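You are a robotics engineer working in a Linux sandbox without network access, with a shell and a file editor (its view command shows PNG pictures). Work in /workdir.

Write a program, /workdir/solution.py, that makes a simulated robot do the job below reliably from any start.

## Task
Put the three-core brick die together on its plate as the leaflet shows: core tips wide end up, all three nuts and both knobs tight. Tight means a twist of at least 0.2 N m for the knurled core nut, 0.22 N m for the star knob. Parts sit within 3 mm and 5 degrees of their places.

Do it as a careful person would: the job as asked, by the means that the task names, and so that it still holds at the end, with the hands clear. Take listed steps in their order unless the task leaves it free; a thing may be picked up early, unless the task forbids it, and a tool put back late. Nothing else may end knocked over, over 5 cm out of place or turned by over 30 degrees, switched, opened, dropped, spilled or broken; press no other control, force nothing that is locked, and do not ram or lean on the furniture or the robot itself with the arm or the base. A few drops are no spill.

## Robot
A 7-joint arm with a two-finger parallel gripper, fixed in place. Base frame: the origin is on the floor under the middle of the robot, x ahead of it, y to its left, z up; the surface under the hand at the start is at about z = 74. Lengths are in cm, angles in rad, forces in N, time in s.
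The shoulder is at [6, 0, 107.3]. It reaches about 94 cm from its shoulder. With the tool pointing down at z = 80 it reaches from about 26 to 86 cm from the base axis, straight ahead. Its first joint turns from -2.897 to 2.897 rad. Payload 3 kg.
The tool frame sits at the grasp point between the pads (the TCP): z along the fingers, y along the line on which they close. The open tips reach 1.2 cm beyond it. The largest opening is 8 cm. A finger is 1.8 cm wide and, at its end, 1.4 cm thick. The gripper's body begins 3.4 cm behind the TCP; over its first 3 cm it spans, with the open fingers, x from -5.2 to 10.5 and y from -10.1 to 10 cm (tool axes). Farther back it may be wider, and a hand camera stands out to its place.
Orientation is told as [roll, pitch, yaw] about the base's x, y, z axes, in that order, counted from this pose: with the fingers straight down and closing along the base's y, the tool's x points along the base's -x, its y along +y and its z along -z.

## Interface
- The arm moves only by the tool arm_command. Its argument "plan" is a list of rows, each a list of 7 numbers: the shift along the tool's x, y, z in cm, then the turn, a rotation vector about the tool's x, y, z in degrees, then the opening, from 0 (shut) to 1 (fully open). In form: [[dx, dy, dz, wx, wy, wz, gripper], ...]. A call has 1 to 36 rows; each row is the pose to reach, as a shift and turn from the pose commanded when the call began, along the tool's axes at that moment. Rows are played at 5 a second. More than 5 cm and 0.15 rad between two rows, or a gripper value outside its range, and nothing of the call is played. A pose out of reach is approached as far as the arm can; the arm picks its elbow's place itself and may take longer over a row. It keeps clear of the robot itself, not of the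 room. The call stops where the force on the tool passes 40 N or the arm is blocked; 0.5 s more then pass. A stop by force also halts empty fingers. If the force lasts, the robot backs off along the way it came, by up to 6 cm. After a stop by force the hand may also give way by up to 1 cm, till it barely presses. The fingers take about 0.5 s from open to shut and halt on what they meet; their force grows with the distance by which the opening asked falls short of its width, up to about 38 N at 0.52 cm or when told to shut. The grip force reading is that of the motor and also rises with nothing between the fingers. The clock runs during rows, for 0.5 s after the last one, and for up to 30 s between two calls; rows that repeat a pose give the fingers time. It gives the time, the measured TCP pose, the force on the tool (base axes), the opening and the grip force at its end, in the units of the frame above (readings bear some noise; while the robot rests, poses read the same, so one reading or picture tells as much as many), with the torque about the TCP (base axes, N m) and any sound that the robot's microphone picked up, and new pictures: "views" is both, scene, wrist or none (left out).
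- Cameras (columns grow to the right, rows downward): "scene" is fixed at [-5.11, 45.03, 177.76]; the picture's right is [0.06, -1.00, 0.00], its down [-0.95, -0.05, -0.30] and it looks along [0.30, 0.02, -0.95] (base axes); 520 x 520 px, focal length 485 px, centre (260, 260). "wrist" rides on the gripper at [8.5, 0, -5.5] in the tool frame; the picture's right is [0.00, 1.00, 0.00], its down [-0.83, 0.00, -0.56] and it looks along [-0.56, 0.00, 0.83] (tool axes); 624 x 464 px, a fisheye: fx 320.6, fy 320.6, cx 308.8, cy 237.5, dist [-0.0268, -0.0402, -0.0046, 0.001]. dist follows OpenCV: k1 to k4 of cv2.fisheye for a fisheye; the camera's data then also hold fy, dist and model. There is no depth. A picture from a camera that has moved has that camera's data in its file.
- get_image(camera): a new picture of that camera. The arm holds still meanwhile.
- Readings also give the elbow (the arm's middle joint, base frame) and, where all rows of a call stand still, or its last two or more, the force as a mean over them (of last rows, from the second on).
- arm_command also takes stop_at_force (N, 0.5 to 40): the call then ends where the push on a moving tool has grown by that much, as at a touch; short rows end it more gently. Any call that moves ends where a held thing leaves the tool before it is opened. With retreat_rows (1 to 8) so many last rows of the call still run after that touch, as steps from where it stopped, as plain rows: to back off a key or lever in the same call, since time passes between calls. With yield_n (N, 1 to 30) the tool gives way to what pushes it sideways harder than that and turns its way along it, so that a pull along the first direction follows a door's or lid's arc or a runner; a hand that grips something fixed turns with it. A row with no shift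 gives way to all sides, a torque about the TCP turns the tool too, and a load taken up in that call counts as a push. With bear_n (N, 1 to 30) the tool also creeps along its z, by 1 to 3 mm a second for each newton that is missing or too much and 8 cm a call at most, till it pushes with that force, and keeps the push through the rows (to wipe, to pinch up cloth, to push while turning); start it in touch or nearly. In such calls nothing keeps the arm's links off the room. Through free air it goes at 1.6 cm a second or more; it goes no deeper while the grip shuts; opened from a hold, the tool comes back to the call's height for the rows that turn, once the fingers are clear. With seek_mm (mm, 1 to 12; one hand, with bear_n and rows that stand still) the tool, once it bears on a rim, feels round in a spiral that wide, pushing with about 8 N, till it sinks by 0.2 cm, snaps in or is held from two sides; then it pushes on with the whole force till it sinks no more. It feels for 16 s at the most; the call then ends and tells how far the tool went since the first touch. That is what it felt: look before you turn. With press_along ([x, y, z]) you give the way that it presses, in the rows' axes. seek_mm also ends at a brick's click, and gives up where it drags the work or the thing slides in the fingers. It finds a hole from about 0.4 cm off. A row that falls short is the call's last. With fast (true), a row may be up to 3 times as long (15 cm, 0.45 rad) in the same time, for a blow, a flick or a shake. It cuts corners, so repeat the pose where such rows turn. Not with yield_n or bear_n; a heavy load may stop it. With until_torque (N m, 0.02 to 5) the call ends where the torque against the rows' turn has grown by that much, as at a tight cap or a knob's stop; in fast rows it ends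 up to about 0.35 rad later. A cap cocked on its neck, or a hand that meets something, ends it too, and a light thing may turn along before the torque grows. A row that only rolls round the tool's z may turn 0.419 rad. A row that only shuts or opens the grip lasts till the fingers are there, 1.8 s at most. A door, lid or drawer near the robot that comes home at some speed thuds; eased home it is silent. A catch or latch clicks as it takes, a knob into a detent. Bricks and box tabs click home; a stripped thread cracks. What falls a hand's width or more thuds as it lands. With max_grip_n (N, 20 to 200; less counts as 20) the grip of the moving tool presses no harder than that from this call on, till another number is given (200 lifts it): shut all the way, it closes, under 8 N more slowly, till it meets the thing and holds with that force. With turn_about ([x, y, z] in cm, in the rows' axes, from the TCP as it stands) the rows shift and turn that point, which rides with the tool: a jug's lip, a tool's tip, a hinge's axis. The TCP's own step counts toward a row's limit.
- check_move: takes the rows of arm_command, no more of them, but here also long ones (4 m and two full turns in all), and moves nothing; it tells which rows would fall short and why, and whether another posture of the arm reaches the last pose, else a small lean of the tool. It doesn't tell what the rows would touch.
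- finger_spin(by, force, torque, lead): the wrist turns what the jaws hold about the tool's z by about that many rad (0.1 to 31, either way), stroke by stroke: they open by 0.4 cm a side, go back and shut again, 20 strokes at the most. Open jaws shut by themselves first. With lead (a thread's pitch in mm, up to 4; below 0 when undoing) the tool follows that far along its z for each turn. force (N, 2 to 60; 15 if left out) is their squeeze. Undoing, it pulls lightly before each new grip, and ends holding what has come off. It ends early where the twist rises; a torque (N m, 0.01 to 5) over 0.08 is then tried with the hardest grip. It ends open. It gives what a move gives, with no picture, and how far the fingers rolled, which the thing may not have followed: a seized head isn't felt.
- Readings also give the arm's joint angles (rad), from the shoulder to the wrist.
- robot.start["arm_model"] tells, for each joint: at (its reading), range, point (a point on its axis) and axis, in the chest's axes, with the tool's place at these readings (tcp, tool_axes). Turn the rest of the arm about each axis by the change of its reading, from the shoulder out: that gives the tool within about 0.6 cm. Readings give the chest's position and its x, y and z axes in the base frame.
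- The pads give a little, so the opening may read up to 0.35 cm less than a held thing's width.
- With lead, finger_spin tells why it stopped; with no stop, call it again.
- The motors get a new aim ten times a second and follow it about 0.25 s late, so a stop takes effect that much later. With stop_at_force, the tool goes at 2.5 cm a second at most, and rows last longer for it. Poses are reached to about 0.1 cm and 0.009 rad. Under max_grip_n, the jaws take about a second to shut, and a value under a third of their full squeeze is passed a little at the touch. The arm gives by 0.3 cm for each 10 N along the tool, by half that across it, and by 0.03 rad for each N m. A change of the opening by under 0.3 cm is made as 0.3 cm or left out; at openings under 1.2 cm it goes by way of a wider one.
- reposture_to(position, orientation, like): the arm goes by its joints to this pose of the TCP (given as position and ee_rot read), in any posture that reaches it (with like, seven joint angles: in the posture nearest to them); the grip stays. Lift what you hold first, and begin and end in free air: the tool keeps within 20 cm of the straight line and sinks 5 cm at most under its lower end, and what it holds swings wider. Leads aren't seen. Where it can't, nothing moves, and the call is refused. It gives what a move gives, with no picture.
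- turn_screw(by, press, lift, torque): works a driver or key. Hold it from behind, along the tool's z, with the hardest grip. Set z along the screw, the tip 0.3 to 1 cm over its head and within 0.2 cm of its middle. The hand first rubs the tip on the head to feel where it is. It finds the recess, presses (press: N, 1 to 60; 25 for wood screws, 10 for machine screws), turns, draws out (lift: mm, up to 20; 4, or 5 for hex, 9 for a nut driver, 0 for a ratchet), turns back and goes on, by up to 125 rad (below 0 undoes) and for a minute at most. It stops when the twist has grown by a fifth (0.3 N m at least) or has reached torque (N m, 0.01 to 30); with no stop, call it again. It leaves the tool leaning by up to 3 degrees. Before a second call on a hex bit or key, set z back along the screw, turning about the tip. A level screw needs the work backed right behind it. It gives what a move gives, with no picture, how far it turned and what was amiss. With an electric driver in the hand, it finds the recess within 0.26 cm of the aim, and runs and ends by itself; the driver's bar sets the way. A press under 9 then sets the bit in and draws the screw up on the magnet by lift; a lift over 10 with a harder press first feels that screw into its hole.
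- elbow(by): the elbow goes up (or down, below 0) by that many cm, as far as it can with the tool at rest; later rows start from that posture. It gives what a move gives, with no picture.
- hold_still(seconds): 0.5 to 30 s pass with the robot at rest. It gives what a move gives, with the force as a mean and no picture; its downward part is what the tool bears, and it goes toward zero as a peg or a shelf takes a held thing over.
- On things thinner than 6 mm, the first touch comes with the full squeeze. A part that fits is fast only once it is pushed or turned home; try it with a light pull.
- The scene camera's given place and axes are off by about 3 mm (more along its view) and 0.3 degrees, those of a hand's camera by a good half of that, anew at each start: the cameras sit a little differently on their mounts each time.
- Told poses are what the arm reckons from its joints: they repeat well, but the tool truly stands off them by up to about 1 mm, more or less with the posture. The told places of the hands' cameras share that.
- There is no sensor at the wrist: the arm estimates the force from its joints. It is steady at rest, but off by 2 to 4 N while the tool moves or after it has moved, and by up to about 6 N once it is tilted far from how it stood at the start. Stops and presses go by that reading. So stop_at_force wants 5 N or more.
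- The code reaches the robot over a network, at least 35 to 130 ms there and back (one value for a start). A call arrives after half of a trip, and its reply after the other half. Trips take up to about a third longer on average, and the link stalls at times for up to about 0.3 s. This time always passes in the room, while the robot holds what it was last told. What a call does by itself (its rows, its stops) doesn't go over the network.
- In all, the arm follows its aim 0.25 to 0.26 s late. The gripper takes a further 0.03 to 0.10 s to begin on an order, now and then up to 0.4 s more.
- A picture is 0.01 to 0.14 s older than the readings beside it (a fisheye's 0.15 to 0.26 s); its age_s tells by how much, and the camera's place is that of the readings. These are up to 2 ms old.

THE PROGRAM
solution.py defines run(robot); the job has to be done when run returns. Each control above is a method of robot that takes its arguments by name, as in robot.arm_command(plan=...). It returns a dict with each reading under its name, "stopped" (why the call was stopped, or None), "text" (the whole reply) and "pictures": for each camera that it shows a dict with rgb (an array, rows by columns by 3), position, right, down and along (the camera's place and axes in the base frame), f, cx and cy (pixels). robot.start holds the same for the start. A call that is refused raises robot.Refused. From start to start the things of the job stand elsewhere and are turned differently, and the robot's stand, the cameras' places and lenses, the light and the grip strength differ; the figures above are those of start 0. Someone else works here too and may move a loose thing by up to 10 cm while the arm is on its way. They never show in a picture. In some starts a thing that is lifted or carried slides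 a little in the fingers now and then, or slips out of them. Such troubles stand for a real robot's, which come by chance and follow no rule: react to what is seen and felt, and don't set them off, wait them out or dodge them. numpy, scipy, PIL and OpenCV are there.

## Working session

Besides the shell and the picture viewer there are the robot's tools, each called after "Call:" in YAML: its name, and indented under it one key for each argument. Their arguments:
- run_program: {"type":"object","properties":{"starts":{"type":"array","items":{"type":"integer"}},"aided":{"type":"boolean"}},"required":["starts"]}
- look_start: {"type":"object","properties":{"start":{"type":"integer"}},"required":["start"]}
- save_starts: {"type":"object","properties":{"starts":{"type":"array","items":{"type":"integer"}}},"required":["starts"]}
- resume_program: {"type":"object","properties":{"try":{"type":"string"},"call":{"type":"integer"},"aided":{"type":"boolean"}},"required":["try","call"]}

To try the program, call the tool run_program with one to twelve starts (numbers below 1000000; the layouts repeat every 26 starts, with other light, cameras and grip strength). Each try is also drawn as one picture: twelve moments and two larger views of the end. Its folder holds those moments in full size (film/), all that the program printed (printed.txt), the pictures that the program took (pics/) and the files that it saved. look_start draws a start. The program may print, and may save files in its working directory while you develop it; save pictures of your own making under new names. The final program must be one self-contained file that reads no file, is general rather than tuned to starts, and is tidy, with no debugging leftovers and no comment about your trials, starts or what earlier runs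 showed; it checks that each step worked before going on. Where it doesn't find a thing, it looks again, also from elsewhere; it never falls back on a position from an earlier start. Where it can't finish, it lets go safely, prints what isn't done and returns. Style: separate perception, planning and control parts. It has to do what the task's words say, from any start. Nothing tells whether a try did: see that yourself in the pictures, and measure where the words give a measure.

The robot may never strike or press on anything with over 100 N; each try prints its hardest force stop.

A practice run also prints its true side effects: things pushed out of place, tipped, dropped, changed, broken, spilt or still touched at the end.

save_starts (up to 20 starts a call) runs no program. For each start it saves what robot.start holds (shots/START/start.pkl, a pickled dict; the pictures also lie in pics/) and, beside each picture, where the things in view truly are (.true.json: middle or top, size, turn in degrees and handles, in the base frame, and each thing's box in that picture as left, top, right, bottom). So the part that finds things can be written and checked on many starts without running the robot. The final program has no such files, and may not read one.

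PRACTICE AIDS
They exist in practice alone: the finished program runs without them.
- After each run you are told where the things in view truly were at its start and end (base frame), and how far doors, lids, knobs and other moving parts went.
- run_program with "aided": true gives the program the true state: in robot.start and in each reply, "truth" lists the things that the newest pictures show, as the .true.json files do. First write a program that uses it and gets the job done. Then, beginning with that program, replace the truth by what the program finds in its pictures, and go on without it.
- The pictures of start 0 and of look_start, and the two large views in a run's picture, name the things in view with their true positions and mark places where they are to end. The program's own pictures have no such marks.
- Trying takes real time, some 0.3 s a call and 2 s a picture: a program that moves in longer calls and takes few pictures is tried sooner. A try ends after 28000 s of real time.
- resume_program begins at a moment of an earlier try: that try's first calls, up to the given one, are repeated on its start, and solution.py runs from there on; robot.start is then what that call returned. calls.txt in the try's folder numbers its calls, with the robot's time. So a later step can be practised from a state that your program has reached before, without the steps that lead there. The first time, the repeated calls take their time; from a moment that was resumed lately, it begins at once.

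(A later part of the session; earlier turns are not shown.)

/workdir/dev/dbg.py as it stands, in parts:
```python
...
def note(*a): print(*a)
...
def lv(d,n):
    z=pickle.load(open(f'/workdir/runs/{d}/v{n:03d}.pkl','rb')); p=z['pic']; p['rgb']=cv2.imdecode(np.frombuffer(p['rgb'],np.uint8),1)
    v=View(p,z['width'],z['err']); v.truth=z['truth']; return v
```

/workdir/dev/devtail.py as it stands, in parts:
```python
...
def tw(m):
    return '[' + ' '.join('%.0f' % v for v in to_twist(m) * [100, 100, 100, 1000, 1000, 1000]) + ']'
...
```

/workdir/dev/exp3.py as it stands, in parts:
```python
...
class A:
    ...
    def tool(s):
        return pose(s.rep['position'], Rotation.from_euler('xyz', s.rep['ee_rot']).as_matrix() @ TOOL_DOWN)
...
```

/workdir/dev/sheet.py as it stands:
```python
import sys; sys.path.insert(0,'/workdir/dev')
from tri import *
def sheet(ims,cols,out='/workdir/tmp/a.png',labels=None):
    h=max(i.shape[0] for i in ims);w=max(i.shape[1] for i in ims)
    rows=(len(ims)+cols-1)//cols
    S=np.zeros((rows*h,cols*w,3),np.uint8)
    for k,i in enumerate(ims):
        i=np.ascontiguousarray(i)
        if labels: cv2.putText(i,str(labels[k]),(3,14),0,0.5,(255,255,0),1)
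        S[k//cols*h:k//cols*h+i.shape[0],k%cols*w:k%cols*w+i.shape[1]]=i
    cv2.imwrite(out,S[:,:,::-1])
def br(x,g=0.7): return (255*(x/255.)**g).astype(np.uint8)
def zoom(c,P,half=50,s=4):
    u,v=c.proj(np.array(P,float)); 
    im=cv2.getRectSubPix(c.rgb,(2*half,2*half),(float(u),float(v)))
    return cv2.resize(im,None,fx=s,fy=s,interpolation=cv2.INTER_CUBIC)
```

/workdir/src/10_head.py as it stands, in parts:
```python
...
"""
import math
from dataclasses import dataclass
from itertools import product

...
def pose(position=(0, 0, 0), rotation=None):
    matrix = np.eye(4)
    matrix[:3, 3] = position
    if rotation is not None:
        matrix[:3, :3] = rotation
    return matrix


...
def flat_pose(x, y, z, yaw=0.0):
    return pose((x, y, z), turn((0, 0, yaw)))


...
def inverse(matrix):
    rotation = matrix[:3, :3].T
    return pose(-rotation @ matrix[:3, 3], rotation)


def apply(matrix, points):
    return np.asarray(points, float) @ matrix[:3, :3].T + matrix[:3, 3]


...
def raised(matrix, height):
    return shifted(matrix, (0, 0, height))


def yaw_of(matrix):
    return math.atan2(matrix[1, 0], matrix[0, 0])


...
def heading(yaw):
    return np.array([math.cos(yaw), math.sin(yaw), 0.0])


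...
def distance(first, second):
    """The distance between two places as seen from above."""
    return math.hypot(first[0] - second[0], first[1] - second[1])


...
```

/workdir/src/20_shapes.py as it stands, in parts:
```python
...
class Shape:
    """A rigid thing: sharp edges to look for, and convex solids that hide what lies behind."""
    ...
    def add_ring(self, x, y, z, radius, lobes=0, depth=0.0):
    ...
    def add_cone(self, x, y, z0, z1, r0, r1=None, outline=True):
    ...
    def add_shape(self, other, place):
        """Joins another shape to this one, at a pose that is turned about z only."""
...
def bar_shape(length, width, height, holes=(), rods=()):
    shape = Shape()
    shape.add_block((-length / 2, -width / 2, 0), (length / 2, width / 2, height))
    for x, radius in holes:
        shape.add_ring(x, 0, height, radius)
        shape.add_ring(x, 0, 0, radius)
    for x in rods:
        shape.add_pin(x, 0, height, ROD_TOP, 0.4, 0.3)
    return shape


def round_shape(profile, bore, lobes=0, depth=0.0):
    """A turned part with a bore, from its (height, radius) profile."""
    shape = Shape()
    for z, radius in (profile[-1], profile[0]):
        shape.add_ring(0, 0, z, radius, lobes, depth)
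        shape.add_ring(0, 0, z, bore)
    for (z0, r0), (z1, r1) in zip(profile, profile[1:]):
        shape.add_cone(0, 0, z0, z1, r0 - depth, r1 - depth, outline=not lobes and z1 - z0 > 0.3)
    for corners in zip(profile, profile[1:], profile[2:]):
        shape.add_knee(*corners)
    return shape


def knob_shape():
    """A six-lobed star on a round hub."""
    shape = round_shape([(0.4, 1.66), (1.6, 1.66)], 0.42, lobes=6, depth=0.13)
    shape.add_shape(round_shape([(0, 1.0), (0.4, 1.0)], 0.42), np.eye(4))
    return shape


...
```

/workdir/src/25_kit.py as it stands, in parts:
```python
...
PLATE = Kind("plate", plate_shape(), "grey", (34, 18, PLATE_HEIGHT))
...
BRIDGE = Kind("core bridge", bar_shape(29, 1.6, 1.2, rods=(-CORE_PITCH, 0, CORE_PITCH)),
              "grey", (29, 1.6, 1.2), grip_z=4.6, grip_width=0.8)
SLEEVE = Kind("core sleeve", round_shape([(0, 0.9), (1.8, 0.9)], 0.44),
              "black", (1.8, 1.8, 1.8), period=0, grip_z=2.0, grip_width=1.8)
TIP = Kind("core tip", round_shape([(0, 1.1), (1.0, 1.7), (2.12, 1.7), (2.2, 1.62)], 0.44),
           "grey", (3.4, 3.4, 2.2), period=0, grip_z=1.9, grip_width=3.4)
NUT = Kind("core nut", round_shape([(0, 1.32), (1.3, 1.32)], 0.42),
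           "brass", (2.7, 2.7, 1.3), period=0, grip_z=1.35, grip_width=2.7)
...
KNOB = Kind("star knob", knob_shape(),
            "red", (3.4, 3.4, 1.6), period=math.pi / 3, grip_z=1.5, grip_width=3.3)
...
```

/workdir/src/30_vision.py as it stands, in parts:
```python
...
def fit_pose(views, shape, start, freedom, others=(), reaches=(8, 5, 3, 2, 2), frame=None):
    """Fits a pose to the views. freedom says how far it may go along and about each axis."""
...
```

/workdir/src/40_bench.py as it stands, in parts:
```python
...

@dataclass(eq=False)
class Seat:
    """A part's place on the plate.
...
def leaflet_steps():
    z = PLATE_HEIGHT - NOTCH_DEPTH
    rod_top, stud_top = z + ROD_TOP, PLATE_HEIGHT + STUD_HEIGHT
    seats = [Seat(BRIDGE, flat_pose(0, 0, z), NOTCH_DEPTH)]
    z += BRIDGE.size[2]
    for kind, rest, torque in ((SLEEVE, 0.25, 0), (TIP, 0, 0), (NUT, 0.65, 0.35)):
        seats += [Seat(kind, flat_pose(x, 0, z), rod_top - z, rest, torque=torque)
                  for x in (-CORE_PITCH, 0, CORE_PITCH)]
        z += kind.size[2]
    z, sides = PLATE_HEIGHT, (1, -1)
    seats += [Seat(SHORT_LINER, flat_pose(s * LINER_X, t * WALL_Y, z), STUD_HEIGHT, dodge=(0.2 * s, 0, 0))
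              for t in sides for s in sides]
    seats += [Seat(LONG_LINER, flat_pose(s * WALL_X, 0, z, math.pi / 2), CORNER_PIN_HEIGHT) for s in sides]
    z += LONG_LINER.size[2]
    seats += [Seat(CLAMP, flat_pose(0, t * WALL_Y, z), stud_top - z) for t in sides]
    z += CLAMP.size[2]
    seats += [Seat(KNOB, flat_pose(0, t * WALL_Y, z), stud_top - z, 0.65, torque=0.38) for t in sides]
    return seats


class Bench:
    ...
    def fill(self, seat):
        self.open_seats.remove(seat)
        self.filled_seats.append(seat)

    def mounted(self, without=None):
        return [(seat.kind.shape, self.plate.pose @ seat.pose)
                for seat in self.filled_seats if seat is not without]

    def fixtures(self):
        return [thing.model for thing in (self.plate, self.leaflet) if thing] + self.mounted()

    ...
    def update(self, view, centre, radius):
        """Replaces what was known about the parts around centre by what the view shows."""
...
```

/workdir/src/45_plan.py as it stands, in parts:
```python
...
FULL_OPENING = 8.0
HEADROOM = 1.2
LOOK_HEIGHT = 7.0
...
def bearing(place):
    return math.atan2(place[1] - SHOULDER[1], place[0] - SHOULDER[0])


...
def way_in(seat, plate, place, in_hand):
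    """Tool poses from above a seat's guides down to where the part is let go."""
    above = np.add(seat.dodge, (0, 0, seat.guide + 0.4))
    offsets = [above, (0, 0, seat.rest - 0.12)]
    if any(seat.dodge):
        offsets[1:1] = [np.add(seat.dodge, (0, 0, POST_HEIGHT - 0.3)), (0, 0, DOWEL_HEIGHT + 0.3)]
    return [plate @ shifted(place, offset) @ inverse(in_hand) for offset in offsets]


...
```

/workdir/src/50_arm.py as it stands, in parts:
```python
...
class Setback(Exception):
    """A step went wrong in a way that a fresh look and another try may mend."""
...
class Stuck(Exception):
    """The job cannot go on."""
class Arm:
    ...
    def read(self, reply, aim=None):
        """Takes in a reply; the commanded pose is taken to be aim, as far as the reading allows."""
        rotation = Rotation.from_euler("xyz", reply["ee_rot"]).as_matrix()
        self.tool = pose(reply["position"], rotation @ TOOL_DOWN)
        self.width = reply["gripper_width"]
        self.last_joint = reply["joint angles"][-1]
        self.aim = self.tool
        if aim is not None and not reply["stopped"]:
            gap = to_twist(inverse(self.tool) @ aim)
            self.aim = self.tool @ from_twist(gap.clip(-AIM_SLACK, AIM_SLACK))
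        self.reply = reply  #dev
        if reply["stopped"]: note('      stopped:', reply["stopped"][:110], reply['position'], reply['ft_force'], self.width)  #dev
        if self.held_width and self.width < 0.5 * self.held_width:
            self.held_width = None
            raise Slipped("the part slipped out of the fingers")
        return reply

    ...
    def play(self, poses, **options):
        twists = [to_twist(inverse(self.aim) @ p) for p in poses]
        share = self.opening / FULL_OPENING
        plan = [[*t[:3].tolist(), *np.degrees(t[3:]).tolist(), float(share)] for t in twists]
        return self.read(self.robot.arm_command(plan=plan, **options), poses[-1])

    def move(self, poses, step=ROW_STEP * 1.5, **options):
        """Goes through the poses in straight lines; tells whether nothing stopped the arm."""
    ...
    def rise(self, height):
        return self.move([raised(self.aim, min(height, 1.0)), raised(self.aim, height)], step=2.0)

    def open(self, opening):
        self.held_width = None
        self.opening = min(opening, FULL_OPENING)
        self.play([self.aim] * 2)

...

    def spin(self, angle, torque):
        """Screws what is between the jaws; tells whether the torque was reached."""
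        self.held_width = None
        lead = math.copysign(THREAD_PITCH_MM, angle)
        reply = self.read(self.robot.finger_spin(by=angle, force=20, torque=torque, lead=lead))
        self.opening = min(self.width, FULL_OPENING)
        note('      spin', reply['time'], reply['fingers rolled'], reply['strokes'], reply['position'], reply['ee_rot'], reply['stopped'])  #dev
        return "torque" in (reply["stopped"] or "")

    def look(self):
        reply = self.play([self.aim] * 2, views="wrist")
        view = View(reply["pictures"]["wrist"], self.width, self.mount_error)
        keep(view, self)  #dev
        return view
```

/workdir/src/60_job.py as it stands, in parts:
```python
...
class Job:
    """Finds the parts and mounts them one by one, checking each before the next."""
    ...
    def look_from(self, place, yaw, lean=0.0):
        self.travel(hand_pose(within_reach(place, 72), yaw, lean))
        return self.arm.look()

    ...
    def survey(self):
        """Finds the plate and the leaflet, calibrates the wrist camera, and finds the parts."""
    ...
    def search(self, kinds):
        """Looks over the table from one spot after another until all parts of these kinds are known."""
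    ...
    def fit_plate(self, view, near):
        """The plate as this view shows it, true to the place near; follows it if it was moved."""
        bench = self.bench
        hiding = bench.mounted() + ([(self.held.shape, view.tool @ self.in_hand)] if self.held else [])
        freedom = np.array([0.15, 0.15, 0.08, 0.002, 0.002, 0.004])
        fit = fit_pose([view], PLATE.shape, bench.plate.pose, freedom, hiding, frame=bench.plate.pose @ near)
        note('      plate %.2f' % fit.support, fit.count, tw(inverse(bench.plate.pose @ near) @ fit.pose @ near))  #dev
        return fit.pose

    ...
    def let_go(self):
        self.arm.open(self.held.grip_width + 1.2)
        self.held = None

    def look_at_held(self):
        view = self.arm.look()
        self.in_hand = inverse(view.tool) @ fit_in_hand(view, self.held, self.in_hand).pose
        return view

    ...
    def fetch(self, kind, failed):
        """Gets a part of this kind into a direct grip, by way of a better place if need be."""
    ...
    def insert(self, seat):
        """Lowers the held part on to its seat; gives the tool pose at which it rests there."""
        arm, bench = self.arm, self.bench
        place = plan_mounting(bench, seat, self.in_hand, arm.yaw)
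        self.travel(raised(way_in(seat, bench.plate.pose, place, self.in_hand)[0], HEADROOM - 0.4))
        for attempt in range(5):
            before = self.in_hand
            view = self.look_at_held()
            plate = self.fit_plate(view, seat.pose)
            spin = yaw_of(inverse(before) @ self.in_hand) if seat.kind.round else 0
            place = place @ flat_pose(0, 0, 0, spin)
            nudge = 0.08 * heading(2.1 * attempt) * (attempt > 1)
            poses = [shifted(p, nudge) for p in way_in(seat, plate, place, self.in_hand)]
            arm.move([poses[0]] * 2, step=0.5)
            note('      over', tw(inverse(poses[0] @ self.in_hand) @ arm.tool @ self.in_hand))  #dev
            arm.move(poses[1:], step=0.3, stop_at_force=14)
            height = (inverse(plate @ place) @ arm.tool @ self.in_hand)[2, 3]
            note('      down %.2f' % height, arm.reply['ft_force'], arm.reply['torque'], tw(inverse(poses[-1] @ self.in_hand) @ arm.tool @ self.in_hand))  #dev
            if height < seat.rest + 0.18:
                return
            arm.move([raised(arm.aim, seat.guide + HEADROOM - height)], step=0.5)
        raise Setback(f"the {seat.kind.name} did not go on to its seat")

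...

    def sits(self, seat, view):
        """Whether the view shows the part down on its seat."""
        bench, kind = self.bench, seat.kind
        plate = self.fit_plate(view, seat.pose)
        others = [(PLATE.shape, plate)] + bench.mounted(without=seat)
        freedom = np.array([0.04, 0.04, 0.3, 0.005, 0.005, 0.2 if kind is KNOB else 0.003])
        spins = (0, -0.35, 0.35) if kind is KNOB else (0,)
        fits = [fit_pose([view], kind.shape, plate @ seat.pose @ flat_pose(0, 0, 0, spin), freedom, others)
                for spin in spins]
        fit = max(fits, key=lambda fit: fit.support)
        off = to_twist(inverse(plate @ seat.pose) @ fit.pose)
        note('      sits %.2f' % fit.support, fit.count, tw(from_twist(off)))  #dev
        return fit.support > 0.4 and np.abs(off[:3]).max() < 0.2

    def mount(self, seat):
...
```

View /workdir/tmp/a.png

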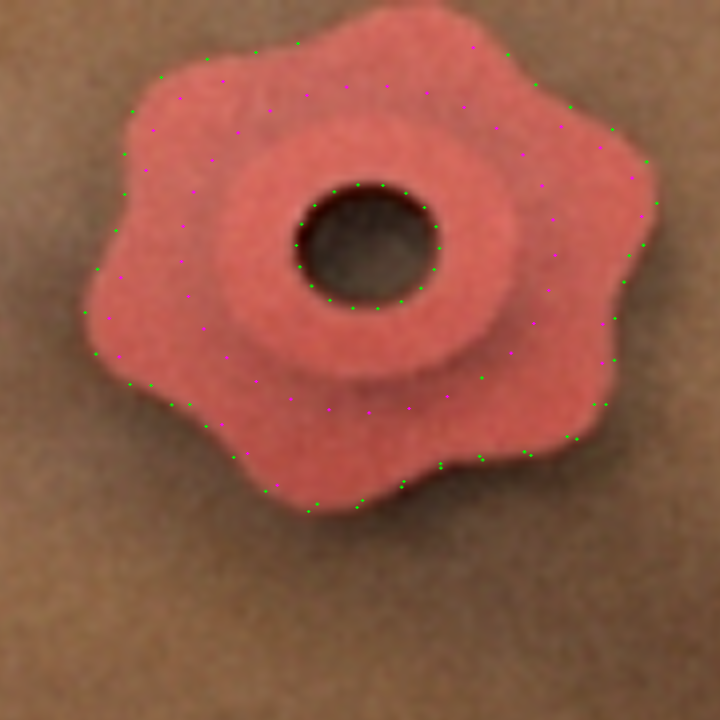

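```bash
cd /workdir; python - <<'E'
s=open('src/20_shapes.py').read()
s=s.replace('''    shape.add_shape(round_shape([(0, 1.0), (0.4, 1.0)], 0.42), np.eye(4))
''','''    for lobe in np.arange(6) * math.pi / 3:
        shape.add_cone(*1.15 * heading(lobe)[:2], 0.4, 1.6, 0.64, outline=False)
    shape.add_ring(0, 0, 0, 0.9)
    shape.add_ring(0, 0, 0, 0.42)
    shape.add_cone(0, 0, 0, 0.4, 0.9, outline=False)
''')
s=s.replace('''def round_shape(profile, bore, lobes=0, depth=0.0):
    """A turned part with a bore, from its (height, radius) profile."""
    shape = Shape()
    for z, radius in (profile[-1], profile[0]):
        shape.add_ring(0, 0, z, radius, lobes, depth)
        shape.add_ring(0, 0, z, bore)
    for (z0, r0), (z1, r1) in zip(profile, profile[1:]):
        shape.add_cone(0, 0, z0, z1, r0 - depth, r1 - depth, outline=not lobes and z1 - z0 > 0.3)
''','''def round_shape(profile, bore):
    """A turned part with a bore, from its (height, radius) profile."""
    shape = Shape()
    for z, radius in (profile[-1], profile[0]):
        shape.add_ring(0, 0, z, radius)
        shape.add_ring(0, 0, z, bore)
    for (z0, r0), (z1, r1) in zip(profile, profile[1:]):
        shape.add_cone(0, 0, z0, z1, r0, r1, outline=z1 - z0 > 0.3)
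''')
s=s.replace('''    shape = round_shape([(0.4, 1.66), (1.6, 1.66)], 0.42, lobes=6, depth=0.13)
''','''    shape = Shape()
    for z in (0.4, 1.6):
        shape.add_ring(0, 0, z, 1.66, lobes=6, depth=0.13)
    shape.add_ring(0, 0, 1.6, 0.42)
    shape.add_cone(0, 0, 0.4, 1.6, 1.58, outline=False)
''')
open('src/20_shapes.py','w').write(s)

s=open('src/40_bench.py').read()
s=s.replace('((SLEEVE, 0.25, 0), (TIP, 0, 0), (NUT, 0.65, 0.35))','((SLEEVE, 0, 0), (TIP, 0, 0), (NUT, THREAD_START, TORQUE))')
s=s.replace('0.65, torque=0.38)','THREAD_START, torque=TORQUE)')
s=s.replace('''@dataclass(eq=False)
class Seat:''','''THREAD_START = 0.8
TORQUE = 0.4


@dataclass(eq=False)
class Seat:''')
s=s.replace('''    def fixtures(self):''','''    def assembly(self):
        """The plate and all that is mounted on it, as one shape."""
        shape = Shape()
        shape.add_shape(PLATE.shape, np.eye(4))
        for seat in self.filled_seats:
            shape.add_shape(seat.kind.shape if seat.kind is not KNOB else KNOB.shape, seat.pose)
        return shape

    def fixtures(self):''')
open('src/40_bench.py','w').write(s)

s=open('src/45_plan.py').read()
s=s.replace("offsets = [above, (0, 0, seat.rest - 0.12)]","offsets = [above, (0, 0, seat.rest - (0.25 if seat.torque else 0.1))]")
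open('src/45_plan.py','w').write(s)

s=open('src/50_arm.py').read()
s=s.replace('''    def spin(self, angle, torque):
        """Screws what is between the jaws; tells whether the torque was reached."""''','''    def feel_in(self, width_mm):
        """Presses the held part on and feels round until it sinks."""
        self.play([self.aim] * 3, bear_n=12, seek_mm=width_mm)
        self.aim = self.tool

    def spin(self, angle, torque):
        """Screws what is between the jaws; gives the twist that it came to, or 0 if it ran free."""''')
s=s.replace('''        return "torque" in (reply["stopped"] or "")''','''        reason = reply["stopped"] or ""
        felt = re.search(r"([\\d.]+) N m", reason)
        return float(felt.group(1)) if felt else torque if "rose to the torque" in reason else 0.0''')
s=s.replace("note('      stopped:', reply[\"stopped\"][:110]","note('      stopped:', reply[\"stopped\"][11:75]")
open('src/50_arm.py','w').write(s)
s=open('src/10_head.py').read()
s=s.replace("import math\n","import math\nimport re\n")
open('src/10_head.py','w').write(s)

s=open('src/60_job.py').read()
s=s.replace('''        hiding = bench.mounted() + ([(self.held.shape, view.tool @ self.in_hand)] if self.held else [])
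''','''        hiding = [(self.held.shape, view.tool @ self.in_hand)] if self.held else []
''')
s=s.replace("fit = fit_pose([view], PLATE.shape, bench.plate.pose, freedom, hiding, frame=bench.plate.pose @ near)","fit = fit_pose([view], bench.assembly(), bench.plate.pose, freedom, hiding, (5, 3, 2, 2), bench.plate.pose @ near)")
a=s.index("        for attempt in range(5):"); b=s.index("    def sits(")
s=s[:a]+'''        for attempt in range(3):
            before = self.in_hand
            view = self.look_at_held()
            plate = self.fit_plate(view, seat.pose)
            spin = yaw_of(inverse(before) @ self.in_hand) if seat.kind.round else 0
            place = place @ flat_pose(0, 0, 0, spin)
            poses = way_in(seat, plate, place, self.in_hand)

            def gap():
                return (inverse(plate @ place) @ arm.tool @ self.in_hand)[2, 3] - seat.rest

            arm.move([poses[0]] * 2, step=0.5)
            arm.move(poses[1:], step=0.3, stop_at_force=14)
            note('      down %.2f' % gap(), arm.reply['ft_force'], tw(inverse(poses[-1] @ self.in_hand) @ arm.tool @ self.in_hand))  #dev
            for _ in range(3):
                before = gap()
                if before < 0.16:
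                    break
                arm.feel_in(4)
                note('      felt %.2f' % gap(), arm.reply['ft_force'], tw(inverse(poses[-1] @ self.in_hand) @ arm.tool @ self.in_hand))  #dev
                if gap() > before - 0.1:
                    break
            if gap() < 0.16:
                return
            arm.move([raised(arm.aim, seat.guide + HEADROOM - seat.rest - gap())], step=0.5)
        raise Setback(f"the {seat.kind.name} did not go on to its seat")

    def tighten(self, seat):
        self.held = None
        for _ in range(5):
            if self.arm.spin(31, seat.torque) > 0.25:
                return
        raise Stuck(f"the {seat.kind.name} did not become tight")

'''+s[b:]
open('src/60_job.py','w').write(s)
E
cat > dev/x7.py <<'E'

def x_mount(self, seat):
    arm, bench, failed = self.arm, self.bench, []
    for _ in range(4):
        try:
            if not self.held:
                self.fetch(seat.kind, failed)
            self.insert(seat)
            if seat.torque and SPIN:
                self.tighten(seat)
            else:
                self.let_go()
            arm.rise(LOOK_HEIGHT)
            if not self.sits(seat, arm.look()):
                note('   doubt')
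            bench.fill(seat)
            return
        except Setback as setback:
            note('SETBACK', seat.kind.name, setback)
            if isinstance(setback, Slipped):
                kind, self.held = self.held, None
                place = arm.tool[:3, 3].copy()
                note('   slipped at', kind.name, arm.reply['time'], place, 'plate frame', apply(inverse(bench.plate.pose), place))
                arm.open(FULL_OPENING)
                arm.rise(10)
                v = arm.look()
                bench.update(v, place, 18)
                for a in (-0.9, 0.9):
                    self.look_from(np.r_[place[:2], 90] + 2 * heading(bearing(place) + a), bearing(place) + a)
            elif 'was found' in str(setback) or 'not where' in str(setback):
                break
            else:
                arm.rise(LOOK_HEIGHT)
    print('skipped', seat.kind.name)
    if self.held or seat.kind is BRIDGE: raise Stuck('x')
    if seat.kind in (SLEEVE, TIP, NUT):
        for other in [s for s in bench.open_seats if s.kind.round and distance(s.pose[:3, 3], seat.pose[:3, 3]) < 1]: bench.open_seats.remove(other)
    else: bench.open_seats.remove(seat)
def x_work(self):
    self.survey()
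    while self.bench.open_seats:
        seat = self.bench.open_seats[0]
        note(seat.kind.name, seat.pose[:2, 3], 't', self.arm.reply['time'])
        self.mount(seat)
Job.mount, Job.work = x_mount, x_work
TRIES = 3
SPIN = True
E
./build.sh dev dev/x7.py
```

```text
(no output)
```

Call:
run_program:
  starts: [1,2,4,5]
  aided: true

```text
start 1: the program ran to its end; ended at 1407 s after 292 calls; force stops 0; side effects: none; picture: runs/012_start1/film.png
truly, at the start (base frame, cm): core bridge middle [22.6, 41.0, 77.1], turned -48.0 degrees; core sleeve middle [30.8, 18.6, 74.9], turned 113.0 degrees; core tip middle [42.1, 24.6, 75.1], turned -76.0 degrees; core sleeve middle [56.3, 28.0, 74.9], turned -169.0 degrees; core tip middle [52.7, 36.9, 75.1], turned 98.0 degrees; core sleeve middle [66.1, 10.1, 74.9], turned -30.0 degrees; core tip middle [61.7, 36.1, 75.1], turned 114.0 degrees; short liner middle [8.9, 78.8, 75.5], turned 20.0 degrees; short liner middle [2.7, 47.1, 75.5], turned -59.0 degrees; short liner middle [37.6, 65.8, 75.5], turned -19.0 degrees; short liner middle [23.0, 72.6, 75.5], turned 103.0 degrees; long liner middle [5.5, 58.7, 75.5], turned -37.0 degrees; clamp bar middle [17.8, 30.0, 74.5], turned -52.0 degrees; long liner middle [12.0, 64.9, 75.5], turned -82.0 degrees; clamp bar middle [23.8, 32.7, 74.5], turned -46.0 degrees; knurled core nut middle [60.7, 16.8, 74.6], turned 116.0 degrees
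truly, at the end (base frame, cm): core bridge middle [34.5, 48.6, 78.0], turned -45.0 degrees; core sleeve middle [29.4, 53.7, 77.0], turned 111.0 degrees; core tip middle [29.4, 53.7, 79.0], turned -80.0 degrees; core tip middle [52.7, 36.9, 75.1], turned 98.0 degrees; core sleeve middle [68.0, 9.2, 74.9], turned -119.0 degrees; core tip middle [34.5, 48.5, 79.0], turned 118.0 degrees; short liner middle [44.0, 48.7, 77.7], turned -45.0 degrees; short liner middle [24.9, 48.5, 77.7], turned -45.0 degrees; short liner middle [34.6, 58.2, 77.7], turned 135.0 degrees; long liner middle [44.0, 38.9, 77.7], turned -135.0 degrees; clamp bar middle [39.3, 53.4, 79.7], turned -45.0 degrees; long liner middle [24.9, 58.3, 77.7], turned -135.0 degrees; clamp bar middle [29.6, 43.7, 79.7], turned -45.0 degrees; knurled core nut middle [69.1, 17.0, 74.6], turned 115.0 degrees; knurled core nut middle [29.4, 53.7, 80.8], turned 80.0 degrees; knurled core nut middle [34.5, 48.6, 80.8], turned -76.0 degrees
   slipped at core sleeve 158.0 [65.41 11.05 79.66] plate frame [48.37 -4.63  5.66]
skipped core sleeve

start 2: the program ran to its end; ended at 1597 s after 327 calls; force stops 0; side effects: none; picture: runs/012_start2/film.png
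truly, at the start (base frame, cm): core bridge middle [34.9, 35.7, 77.1], turned -44.0 degrees; core sleeve middle [67.3, 43.4, 74.9], turned -175.0 degrees; core tip middle [59.8, 21.9, 75.1], turned -15.0 degrees; core sleeve middle [55.8, 27.3, 74.9], turned 40.0 degrees; core tip middle [69.2, 24.9, 75.1], turned 85.0 degrees; core sleeve middle [62.0, 50.9, 74.9], turned 10.0 degrees; core tip middle [85.6, 29.2, 75.1], turned -46.0 degrees; short liner middle [26.7, 62.2, 75.5], turned -49.0 degrees; short liner middle [35.2, 70.7, 75.5], turned 140.0 degrees; short liner middle [18.5, 61.8, 75.5], turned -56.0 degrees; short liner middle [24.9, 82.1, 75.5], turned 80.0 degrees; long liner middle [12.5, 49.6, 75.5], turned -29.0 degrees; clamp bar middle [28.9, 27.8, 74.5], turned -47.0 degrees; long liner middle [16.8, 54.4, 75.5], turned -48.0 degrees; clamp bar middle [31.8, 32.5, 74.5], turned -41.0 degrees; knurled core nut middle [49.4, 23.5, 74.6], turned 56.0 degrees
truly, at the end (base frame, cm): core bridge middle [45.1, 45.0, 78.0], turned -45.0 degrees; core sleeve middle [45.1, 45.0, 77.0], turned -174.0 degrees; core tip middle [40.1, 50.0, 79.0], turned -16.0 degrees; core sleeve middle [50.2, 39.9, 77.0], turned -34.0 degrees; core tip middle [45.1, 45.0, 79.0], turned 84.0 degrees; core sleeve middle [40.0, 50.0, 77.0], turned 9.0 degrees; core tip middle [50.2, 39.9, 79.0], turned 180.0 degrees; short liner middle [45.3, 54.6, 77.7], turned -45.0 degrees; short liner middle [45.0, 35.4, 77.7], turned 135.0 degrees; short liner middle [54.7, 45.1, 77.7], turned -45.0 degrees; short liner middle [35.5, 44.9, 77.7], turned 135.0 degrees; long liner middle [35.5, 54.7, 77.7], turned -135.0 degrees; clamp bar middle [50.0, 49.9, 79.7], turned -45.0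 degrees; long liner middle [54.7, 35.4, 77.7], turned -135.0 degrees; clamp bar middle [31.8, 32.5, 74.5], turned -41.0 degrees; knurled core nut middle [40.0, 50.1, 80.8], turned 36.0 degrees
skipped clamp bar

start 4: the program ran to its end; ended at 1497 s after 362 calls; force stops 0; side effects: die strap0 is still touched; picture: runs/012_start4/film.png
truly, at the start (base frame, cm): core bridge middle [29.1, 36.1, 77.1], turned -48.0 degrees; core sleeve middle [65.3, 34.3, 74.9], turned 8.0 degrees; core tip middle [51.9, 13.9, 75.1], turned -134.0 degrees; core sleeve middle [47.4, 52.3, 74.9], turned -90.0 degrees; core tip middle [57.9, 30.9, 75.1], turned 128.0 degrees; core sleeve middle [79.5, 26.4, 74.9], turned -150.0 degrees; core tip middle [65.7, 28.2, 75.1], turned -41.0 degrees; short liner middle [20.9, 68.8, 75.5], turned 143.0 degrees; short liner middle [17.3, 62.2, 75.5], turned -19.0 degrees; short liner middle [26.5, 70.2, 75.5], turned 137.0 degrees; short liner middle [29.6, 78.6, 75.5], turned -79.0 degrees; long liner middle [-2.0, 60.5, 75.5], turned 133.0 degrees; clamp bar middle [20.8, 29.7, 74.5], turned 131.0 degrees; long liner middle [9.3, 57.3, 75.5], turned -53.0 degrees; clamp bar middle [24.0, 33.8, 74.5], turned -46.0 degrees; knurled core nut middle [41.5, 13.5, 74.6], turned -112.0 degrees
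truly, at the end (base frame, cm): core bridge middle [38.0, 45.0, 78.0], turned -45.0 degrees; core sleeve middle [32.9, 50.1, 77.0], turned 6.0 degrees; core tip middle [32.9, 50.1, 79.0], turned -136.0 degrees; core tip middle [38.0, 45.0, 79.0], turned 117.0 degrees; core tip middle [43.1, 39.9, 79.0], turned -42.0 degrees; short liner middle [38.2, 54.6, 77.7], turned 135.0 degrees; short liner middle [37.9, 35.4, 77.7], turned 135.0 degrees; short liner middle [28.4, 44.9, 77.7], turned -45.0 degrees; long liner middle [47.6, 35.4, 77.7], turned 45.0 degrees; clamp bar middle [44.0, 49.0, 99.7], turned 135.0 degrees; long liner middle [28.4, 54.7, 77.7], turned -135.0 degrees; clamp bar middle [24.0, 33.8, 74.5], turned -46.0 degrees; knurled core nut middle [32.9, 50.1, 80.8], turned -93.0 degrees; knurled core nut middle [38.0, 45.0, 80.8], turned -165.0 degrees; knurled core nut middle [43.1, 39.9, 80.8], turned -33.0 degrees; star knob middle [50.3, 20.3, 74.8], turned 39.0 degrees
   slipped at core nut 564.9 [58.39 24.52 79.  ] plate frame [28.87  0.03  5.  ]
skipped clamp bar
Not done: x.

start 5: the program ran to its end; ended at 1808 s after 363 calls; force stops 0; side effects: none; picture: runs/012_start5/film.png
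truly, at the start (base frame, cm): core bridge middle [25.8, 46.4, 77.1], turned -46.0 degrees; core sleeve middle [54.3, 54.2, 74.9], turned -26.0 degrees; core tip middle [54.1, 36.9, 75.1], turned -59.0 degrees; core sleeve middle [59.9, 28.4, 74.9], turned 59.0 degrees; core tip middle [54.6, 24.1, 75.1], turned -79.0 degrees; core sleeve middle [62.4, 31.9, 74.9], turned 149.0 degrees; core tip middle [60.3, 44.6, 75.1], turned -54.0 degrees; short liner middle [18.8, 67.8, 75.5], turned 134.0 degrees; short liner middle [28.2, 82.9, 75.5], turned 133.0 degrees; short liner middle [40.6, 70.6, 75.5], turned 135.0 degrees; short liner middle [21.1, 77.2, 75.5], turned -62.0 degrees; long liner middle [8.9, 61.5, 75.5], turned -162.0 degrees; clamp bar middle [17.4, 39.2, 74.5], turned 140.0 degrees; long liner middle [6.5, 73.8, 75.5], turned -130.0 degrees; clamp bar middle [24.2, 40.5, 74.5], turned -44.0 degrees; knurled core nut middle [47.0, 30.3, 74.6], turned -137.0 degrees
truly, at the end (base frame, cm): core bridge middle [38.0, 52.1, 78.0], turned -45.0 degrees; core sleeve middle [43.1, 46.9, 77.0], turned -29.0 degrees; core tip middle [43.1, 46.9, 79.0], turned -93.0 degrees; core sleeve middle [38.0, 52.1, 77.0], turned 88.0 degrees; core tip middle [33.0, 57.2, 79.0], turned -81.0 degrees; core sleeve middle [33.0, 57.1, 77.0], turned 148.0 degrees; core tip middle [38.0, 52.1, 79.0], turned -55.0 degrees; short liner middle [28.5, 51.9, 77.7], turned 135.0 degrees; short liner middle [37.8, 42.5, 77.7], turned 135.0 degrees; short liner middle [38.1, 61.7, 77.7], turned 135.0 degrees; short liner middle [47.6, 52.2, 77.7], turned -45.0 degrees; long liner middle [47.6, 42.5, 77.7], turned 45.0 degrees; clamp bar middle [42.9, 57.0, 79.7], turned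 135.0 degrees; long liner middle [28.4, 61.7, 77.7], turned -135.0 degrees; clamp bar middle [33.1, 47.2, 79.7], turned -45.0 degrees; knurled core nut middle [33.0, 57.2, 80.8], turned 175.0 degrees
```

```bash
cd /workdir; cat > dev/lg.sh <<'E'
#!/bin/bash
# compact one-line-per-part log
python - "$@" <<'P'
import sys,re
for d in sys.argv[1:]:
    print('==',d); out=''
    for l in open(f'/workdir/runs/{d}/log.txt'):
        l=l.rstrip(); s=l.strip()
        if l[0]!=' ' and ' t ' in l and not l.startswith('SETBACK'):
            print(out); out=l.split('[')[0].replace('core ','').replace(' liner','L').strip()+' t'+l.split(' t ')[-1].split('.')[0]+':'
        elif s.startswith('in hand'):
            m=re.findall(r'(\w+) ([\d.]+) \[(.*?)\]',s)
            if float(m[1][1])>float(m[0][1])+.1: out+=f' SLID({m[0][1]}>{m[1][1]} {m[1][2]})'
        elif s.startswith('down'): out+=' d'+s.split()[1]
        elif s.startswith('felt'): out+=' f'+s.split()[1]
        elif s.startswith('sits'): out+=' s'+s.split()[1]
        elif s.startswith('spin'): out+=' sp%.0f'%float(s.split()[2])+('T' if 'rose' in s else '('+s[-8:-4]+')' if 'N m' in s else '')
        elif s.startswith('Push'): out+=' PUSH'
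        elif s.startswith('aside'): out+=' ASIDE'
        elif s.startswith('seen None'): out+=' MOVED'
        elif s.startswith('SETBACK'): out+=' !'+s[8:70]
        elif '40 N' in s or 'passed its' in s: out+=' F40'
        elif s.startswith('slipped'): out+=' SLIP'
        elif s.startswith('survey'): out+=' S'
        elif s.startswith('X'): out+=' {'+s[2:]+'}'
    print(out)
P
E
chmod +x dev/lg.sh; dev/lg.sh 012_start{1,2,4,5} | cut -c1-330
```

```text
== 012_start1
 S S S
bridge t54: SLID(0.25>0.72 5 0 38 -2 -16 0) d0.03 s0.69
sleeve t81: SLID(0.18>0.96 1 -1 27 2 8 -0) d0.10 s0.77
sleeve t111: d0.07 s0.77
sleeve t141: !core sleeve the part slipped out of the fingers SLIP S S MOVED S S MOVED S S MOVED !core sleeve the core sleeve was not where it had been seen
tip t267: d0.03 s0.71
tip t296: d0.05 s0.72
nut t323: !core nut the core nut is not between the fingers d0.05 sp18 sp16 sp16 sp8T s0.74
nut t606: d0.18 f-0.04 sp18 sp16 sp5T s0.79
shortL t795: d-0.03 s1.00
shortL t827: SLID(0.29>0.75 -4 -1 4 -4 -46 0) d-0.03 s1.00
shortL t855: d0.11 s1.00
shortL t886: SLID(0.45>0.76 -5 -1 -5 -1 -9 1) d-0.02 s0.96
longL t913: d-0.02 s0.94
longL t941: d0.01 s0.94
clamp bar t967: d0.03 s1.00
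clamp bar t993: d0.02 s1.00
star knob t1017: d0.00 sp18 sp16 sp5T s0.88
star knob t1205: d-0.01 sp18 sp16 sp5T s0.93
== 012_start2
 S S S S S S S S
bridge t108: d0.03 s0.69
sleeve t139: d0.07 s0.82
sleeve t165: d0.05 s0.83
sleeve t192: d0.08 s0.71
tip t221: d0.06 s0.72
tip t248: d0.09 s0.71
tip t276: ASIDE d0.12 s0.68
nut t327: d0.02 sp18 sp16 sp10T s0.71
nut t532: d0.06 sp18 sp16 sp7(0.39) s0.83
nut t728: ASIDE d0.06 sp18 sp16 sp11T s0.75
shortL t954: d0.00 s1.00
shortL t987: d-0.01 s1.00
shortL t1016: d0.05 s1.00
shortL t1045: ASIDE d0.04 s1.00
longL t1094: d0.02 s0.90
longL t1122: SLID(0.62>0.77 -3 -1 3 0 10 -1) d-0.04 s0.92
clamp bar t1152: d0.00 s0.95
clamp bar t1178: PUSH PUSH !clamp bar the clamp bar was not where it had been seen
star knob t1198: d-0.03 sp18 sp16 sp5T s0.96
star knob t1396: SLID(0.59>0.85 -6 1 11 -9 -6 174) d-0.04 sp18 sp16 sp4T s0.94
== 012_start4
 S S S S S S S S
bridge t109: d0.04 s0.80
sleeve t140: d-0.02 s0.81
sleeve t169: d0.02 s0.75
sleeve t201: d0.07 s0.87
tip t226: d1.43 f0.02 s0.57
tip t262: d1.54 f0.01 s0.76
tip t308: d0.05 s0.71
nut t335: d-0.05 sp18 sp16 sp14(0.34) s0.72
nut t550: !core nut the part slipped out of the fingers SLIP d-0.04 sp18 sp16 sp10T s0.86
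nut t783: d-0.05 sp18 sp16 sp7T s0.94
shortL t974: d-0.04 s0.95
shortL t1005: d-0.03 s0.98
shortL t1038: SLID(0.26>0.80 -3 -2 32 -1 -3 0) d-0.02 s0.91
shortL t1066: ASIDE SLID(0.61>0.87 -6 -2 -5 -3 -7 -0) SLID(0.26>0.83 -1 -3 33 -4 3 -1) d-0.05 s1.00
longL t1114: SLID(0.48>0.68 1 -3 22 1 11 1) d-0.05 s0.85
longL t1144: d4.22 f-0.09 s0.94
clamp bar t1183: d1.88 f1.88 d1.87 f1.86 d1.86 f1.86 !clamp bar the clamp bar did not go on to its seat d1.89 f1.89 d1.88 f1.86 d1.86 f1.87 !clamp bar the clamp bar did not go on to its seat d1.86 f1.85 d1.88 f1.84 d1.88 f1.88 !clamp bar the clamp bar did not go on to its seat d1.88 f1.87 d1.86 f1.85 d1.87 f1.85 !clamp bar the c
== 012_start5
 S S S
bridge t55: d0.03 s0.74
sleeve t83: d0.10 s0.75
sleeve t114: d0.10 s0.81
sleeve t144: d0.06 s0.85
tip t170: SLID(0.18>0.88 2 0 -12 2 4 -0) d0.09 s0.73
tip t198: d0.08 s0.72
tip t225: d0.10 s0.69
nut t250: d0.05 sp18 sp16 sp13T s0.74
nut t464: d0.06 sp18 sp16 sp10T s0.85
nut t669: d0.02 sp18 sp16 sp16 sp16 sp4T s0.91
shortL t987: d-0.05 s0.98
shortL t1017: ASIDE SLID(0.46>0.85 -4 0 -7 -1 -4 0) d-0.02 s1.00
shortL t1064: ASIDE SLID(0.31>0.94 5 0 25 0 -1 -1) d0.04 s1.00
shortL t1114: d0.02 s0.98
longL t1142: d0.01 s0.92
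longL t1172: d-0.02 s0.92
clamp bar t1200: d1.91 f1.88 d1.89 f1.89 d1.88 f1.88 !clamp bar the clamp bar did not go on to its seat d1.88 f1.88 d1.89 f1.88 d1.90 f1.88 !clamp bar the clamp bar did not go on to its seat d1.76 f-0.18 s0.97
clamp bar t1384: PUSH d-0.03 s0.99
star knob t1423: d-0.00 sp18 sp16 sp4T s0.97
star knob t1608: d0.04 sp18 sp16 sp5T s1.00
```

```bash
cd /workdir; for s in 4 5; do grep -A14 -m1 '^clamp bar' runs/012_start$s/log.txt | cut -c1-150; done; grep -A24 '^clamp bar \[ 0' runs/012_start2/log.txt | cut -c1-150 | head -26; grep survey runs/012_start{2,4}/log.txt | cut -d: -f2 | tr '\n' ';'; grep 'spin' runs/012_start5/log.txt | sed -n 7,11p | cut -c1-120
```

```text
clamp bar [0.  6.9] t 1183.4
   Grip [20.87 29.66 74.01] r 33 turn 1.18 [0. 0.] open 2.8 cost 1.3
      (v087)
      seen (0.46, array([-0.79,  1.01, -0.02]))
      (v088)
      at part 0.72 0.76 [-6 5 135 2 -0 2]
      width 1.78
      (v089)
      in hand clamp bar firm 0.76 [0 -2 -0 0 0 2] loose 0.77 [0 -2 1 4 3 2]
      plate 0.76 830 [3 -1 3 2 0 -3]
      stopped: row 5: the force on the tool changed by as much as was asked; th [43.07, 49.84, 82.45] [-1.1, 0.8, -1.8] 1.78
      down 1.88 [-0.8, 1.1, -2.5] [0 -9 198 1 -3 4]
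      felt 1.88 [-1.1, -1.7, 2.9] [19 -16 198 1 -3 -3]
      (v090)
      in hand clamp bar firm 0.74 [-0 -0 -0 0 0 0] loose 0.74 [-7 -0 0 1 2 0]
clamp bar [0.  6.9] t 1200.8
   Grip [17.37 39.19 74.  ] r 41 turn 1.15 [0. 0.] open 4.0 cost 0.8
      (v080)
      seen (0.63, array([-0.62,  0.46, -0.01]))
      (v081)
      at part 0.73 0.79 [4 -4 131 -2 -0 -1]
      width 1.77
      (v082)
      in hand clamp bar firm 0.75 [0 -0 0 -0 -1 1] loose 0.81 [47 0 9 -0 9 1]
      plate 0.78 834 [5 -4 6 1 -0 -3]
      stopped: row 6: the force on the tool changed by as much as was asked; th [42.85, 56.99, 82.48] [0.5, 2.3, -3.1] 1.77
      down 1.91 [0.6, 2.5, -3.4] [4 -8 201 -1 -2 4]
      felt 1.88 [-1.0, -2.1, 4.9] [16 -13 198 -1 -2 2]
      (v083)
      in hand clamp bar firm 0.75 [0 0 -0 0 -1 0] loose 0.81 [42 -0 13 1 16 1]
clamp bar [ 0.  -6.9] t 1178.9
   Push [31.86 32.55 74.  ] r 42 turn 3.10 [0.2 0. ] open 6.0 cost 0.0
      (v092)
      seen (1.03, array([-0.06, -0.06, -0.01]))
   Grip [31.8  32.48 73.99] r 41 turn 1.53 [0. 0.] open 4.0 cost 1.9
      (v093)
      seen (0.59, array([-0.57,  0.58,  0.02]))
   Push [31.24 33.06 74.  ] r 42 turn 3.08 [0.2 0. ] open 6.0 cost 0.0
      (v094)
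      seen (1.05, array([ 0.56, -0.59, -0.02]))
SETBACK clamp bar the clamp bar was not where it had been seen
star knob [0.  6.9] t 1198.3
   Grip [41.65 12.95 74.  ] r 38 turn -1.57 [0. 0.] open 5.5 cost 0.7
      (v095)
      seen (0.97, array([ 0.01, -0.09, -0.01]))
      (v096)
      at part 0.74 0.78 [-2 -3 146 1 1 -1403]
      width 3.33
      (v097)
      in hand star knob firm 0.76 [-1 -0 -1 0 2 1] loose 0.76 [-5 -1 2 0 1 1]
      plate 0.68 1017 [7 3 1 -1 3 -1]
      down -0.03 [0.2, -0.6, 5.6] [6 0 22 2 -1 -4]
      spin 1294.6 17.802 7 [50.02, 49.77, 82.44] [0.012, 0.0, -1.412] None
      spin 1357.9 15.708 6 [50.02, 49.81, 82.26] [-0.002, 0.003, -1.421] None
      stopped: t the wrist rose to the torque asked for [50.01, 49.78, 82.24] [2.2, 0.7, -0.5] 5.03
  survey -26 -9 [1, 0, 0, 0, 3, 1, 0, 0];  survey 26 -9 [1, 2, 3, 3, 3, 1, 0, 2];  survey 0 -9 [1, 3, 3, 3, 3, 1, 2, 2];  survey 30 8 [1, 3, 3, 3, 3, 1, 2, 2];  survey -30 8 [1, 3, 3, 3, 4, 1, 2, 2];  survey 0 8 [1, 3, 3, 3, 4, 1, 2, 2];  survey 46 -6 [1, 3, 3, 3, 4, 1, 2, 2];  survey -46 -6 [1, 3, 3, 3, 4, 1, 2, 2];  survey -26 -9 [1, 0, 0, 0, 4, 2, 1, 0];  survey 26 -9 [1, 2, 3, 1, 4, 2, 1, 2];  survey 0 -9 [1, 3, 3, 2, 4, 2, 2, 2];  survey 30 8 [1, 3, 3, 1, 4, 2, 2, 2];  survey -30 8 [1, 3, 3, 1, 4, 2, 2, 2];  survey 0 8 [1, 3, 3, 1, 4, 2, 2, 2];  survey 46 -6 [1, 3, 3, 2, 4, 2, 2, 2];  survey -46 -6 [1, 4, 3, 2, 4, 2, 2, 2];      spin 751.8 17.977 7 [43.09, 46.84, 82.16] [-0.002, 0.002, -1.501] None
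      spin 811.0 15.708 6 [43.08, 46.93, 82.14] [0.004, 0.01, -1.51] None
      spin 879.7 15.708 6 [43.08, 46.88, 82.18] [0.002, 0.011, -1.506] None
      spin 949.3 15.708 6 [43.09, 46.93, 82.2] [-0.004, 0.003, -1.513] None
      spin 984.5 3.77 4 [43.08, 46.91, 82.28] [0.009, -0.005, 0.892] the twist at the wrist rose to the torque asked for
```

```bash
cd /workdir; cat > dev/t7.py <<'E'
from dbg import *
ims=[br(lv(d,n).rgb,0.8) for d,n in (('012_start4',87),('012_start4',88),('012_start4',89),('012_start2',93),('012_start4',8),('012_start2',7))]
sheet(ims,3)
E
cd dev; python t7.py
```

```text
(no output)
```

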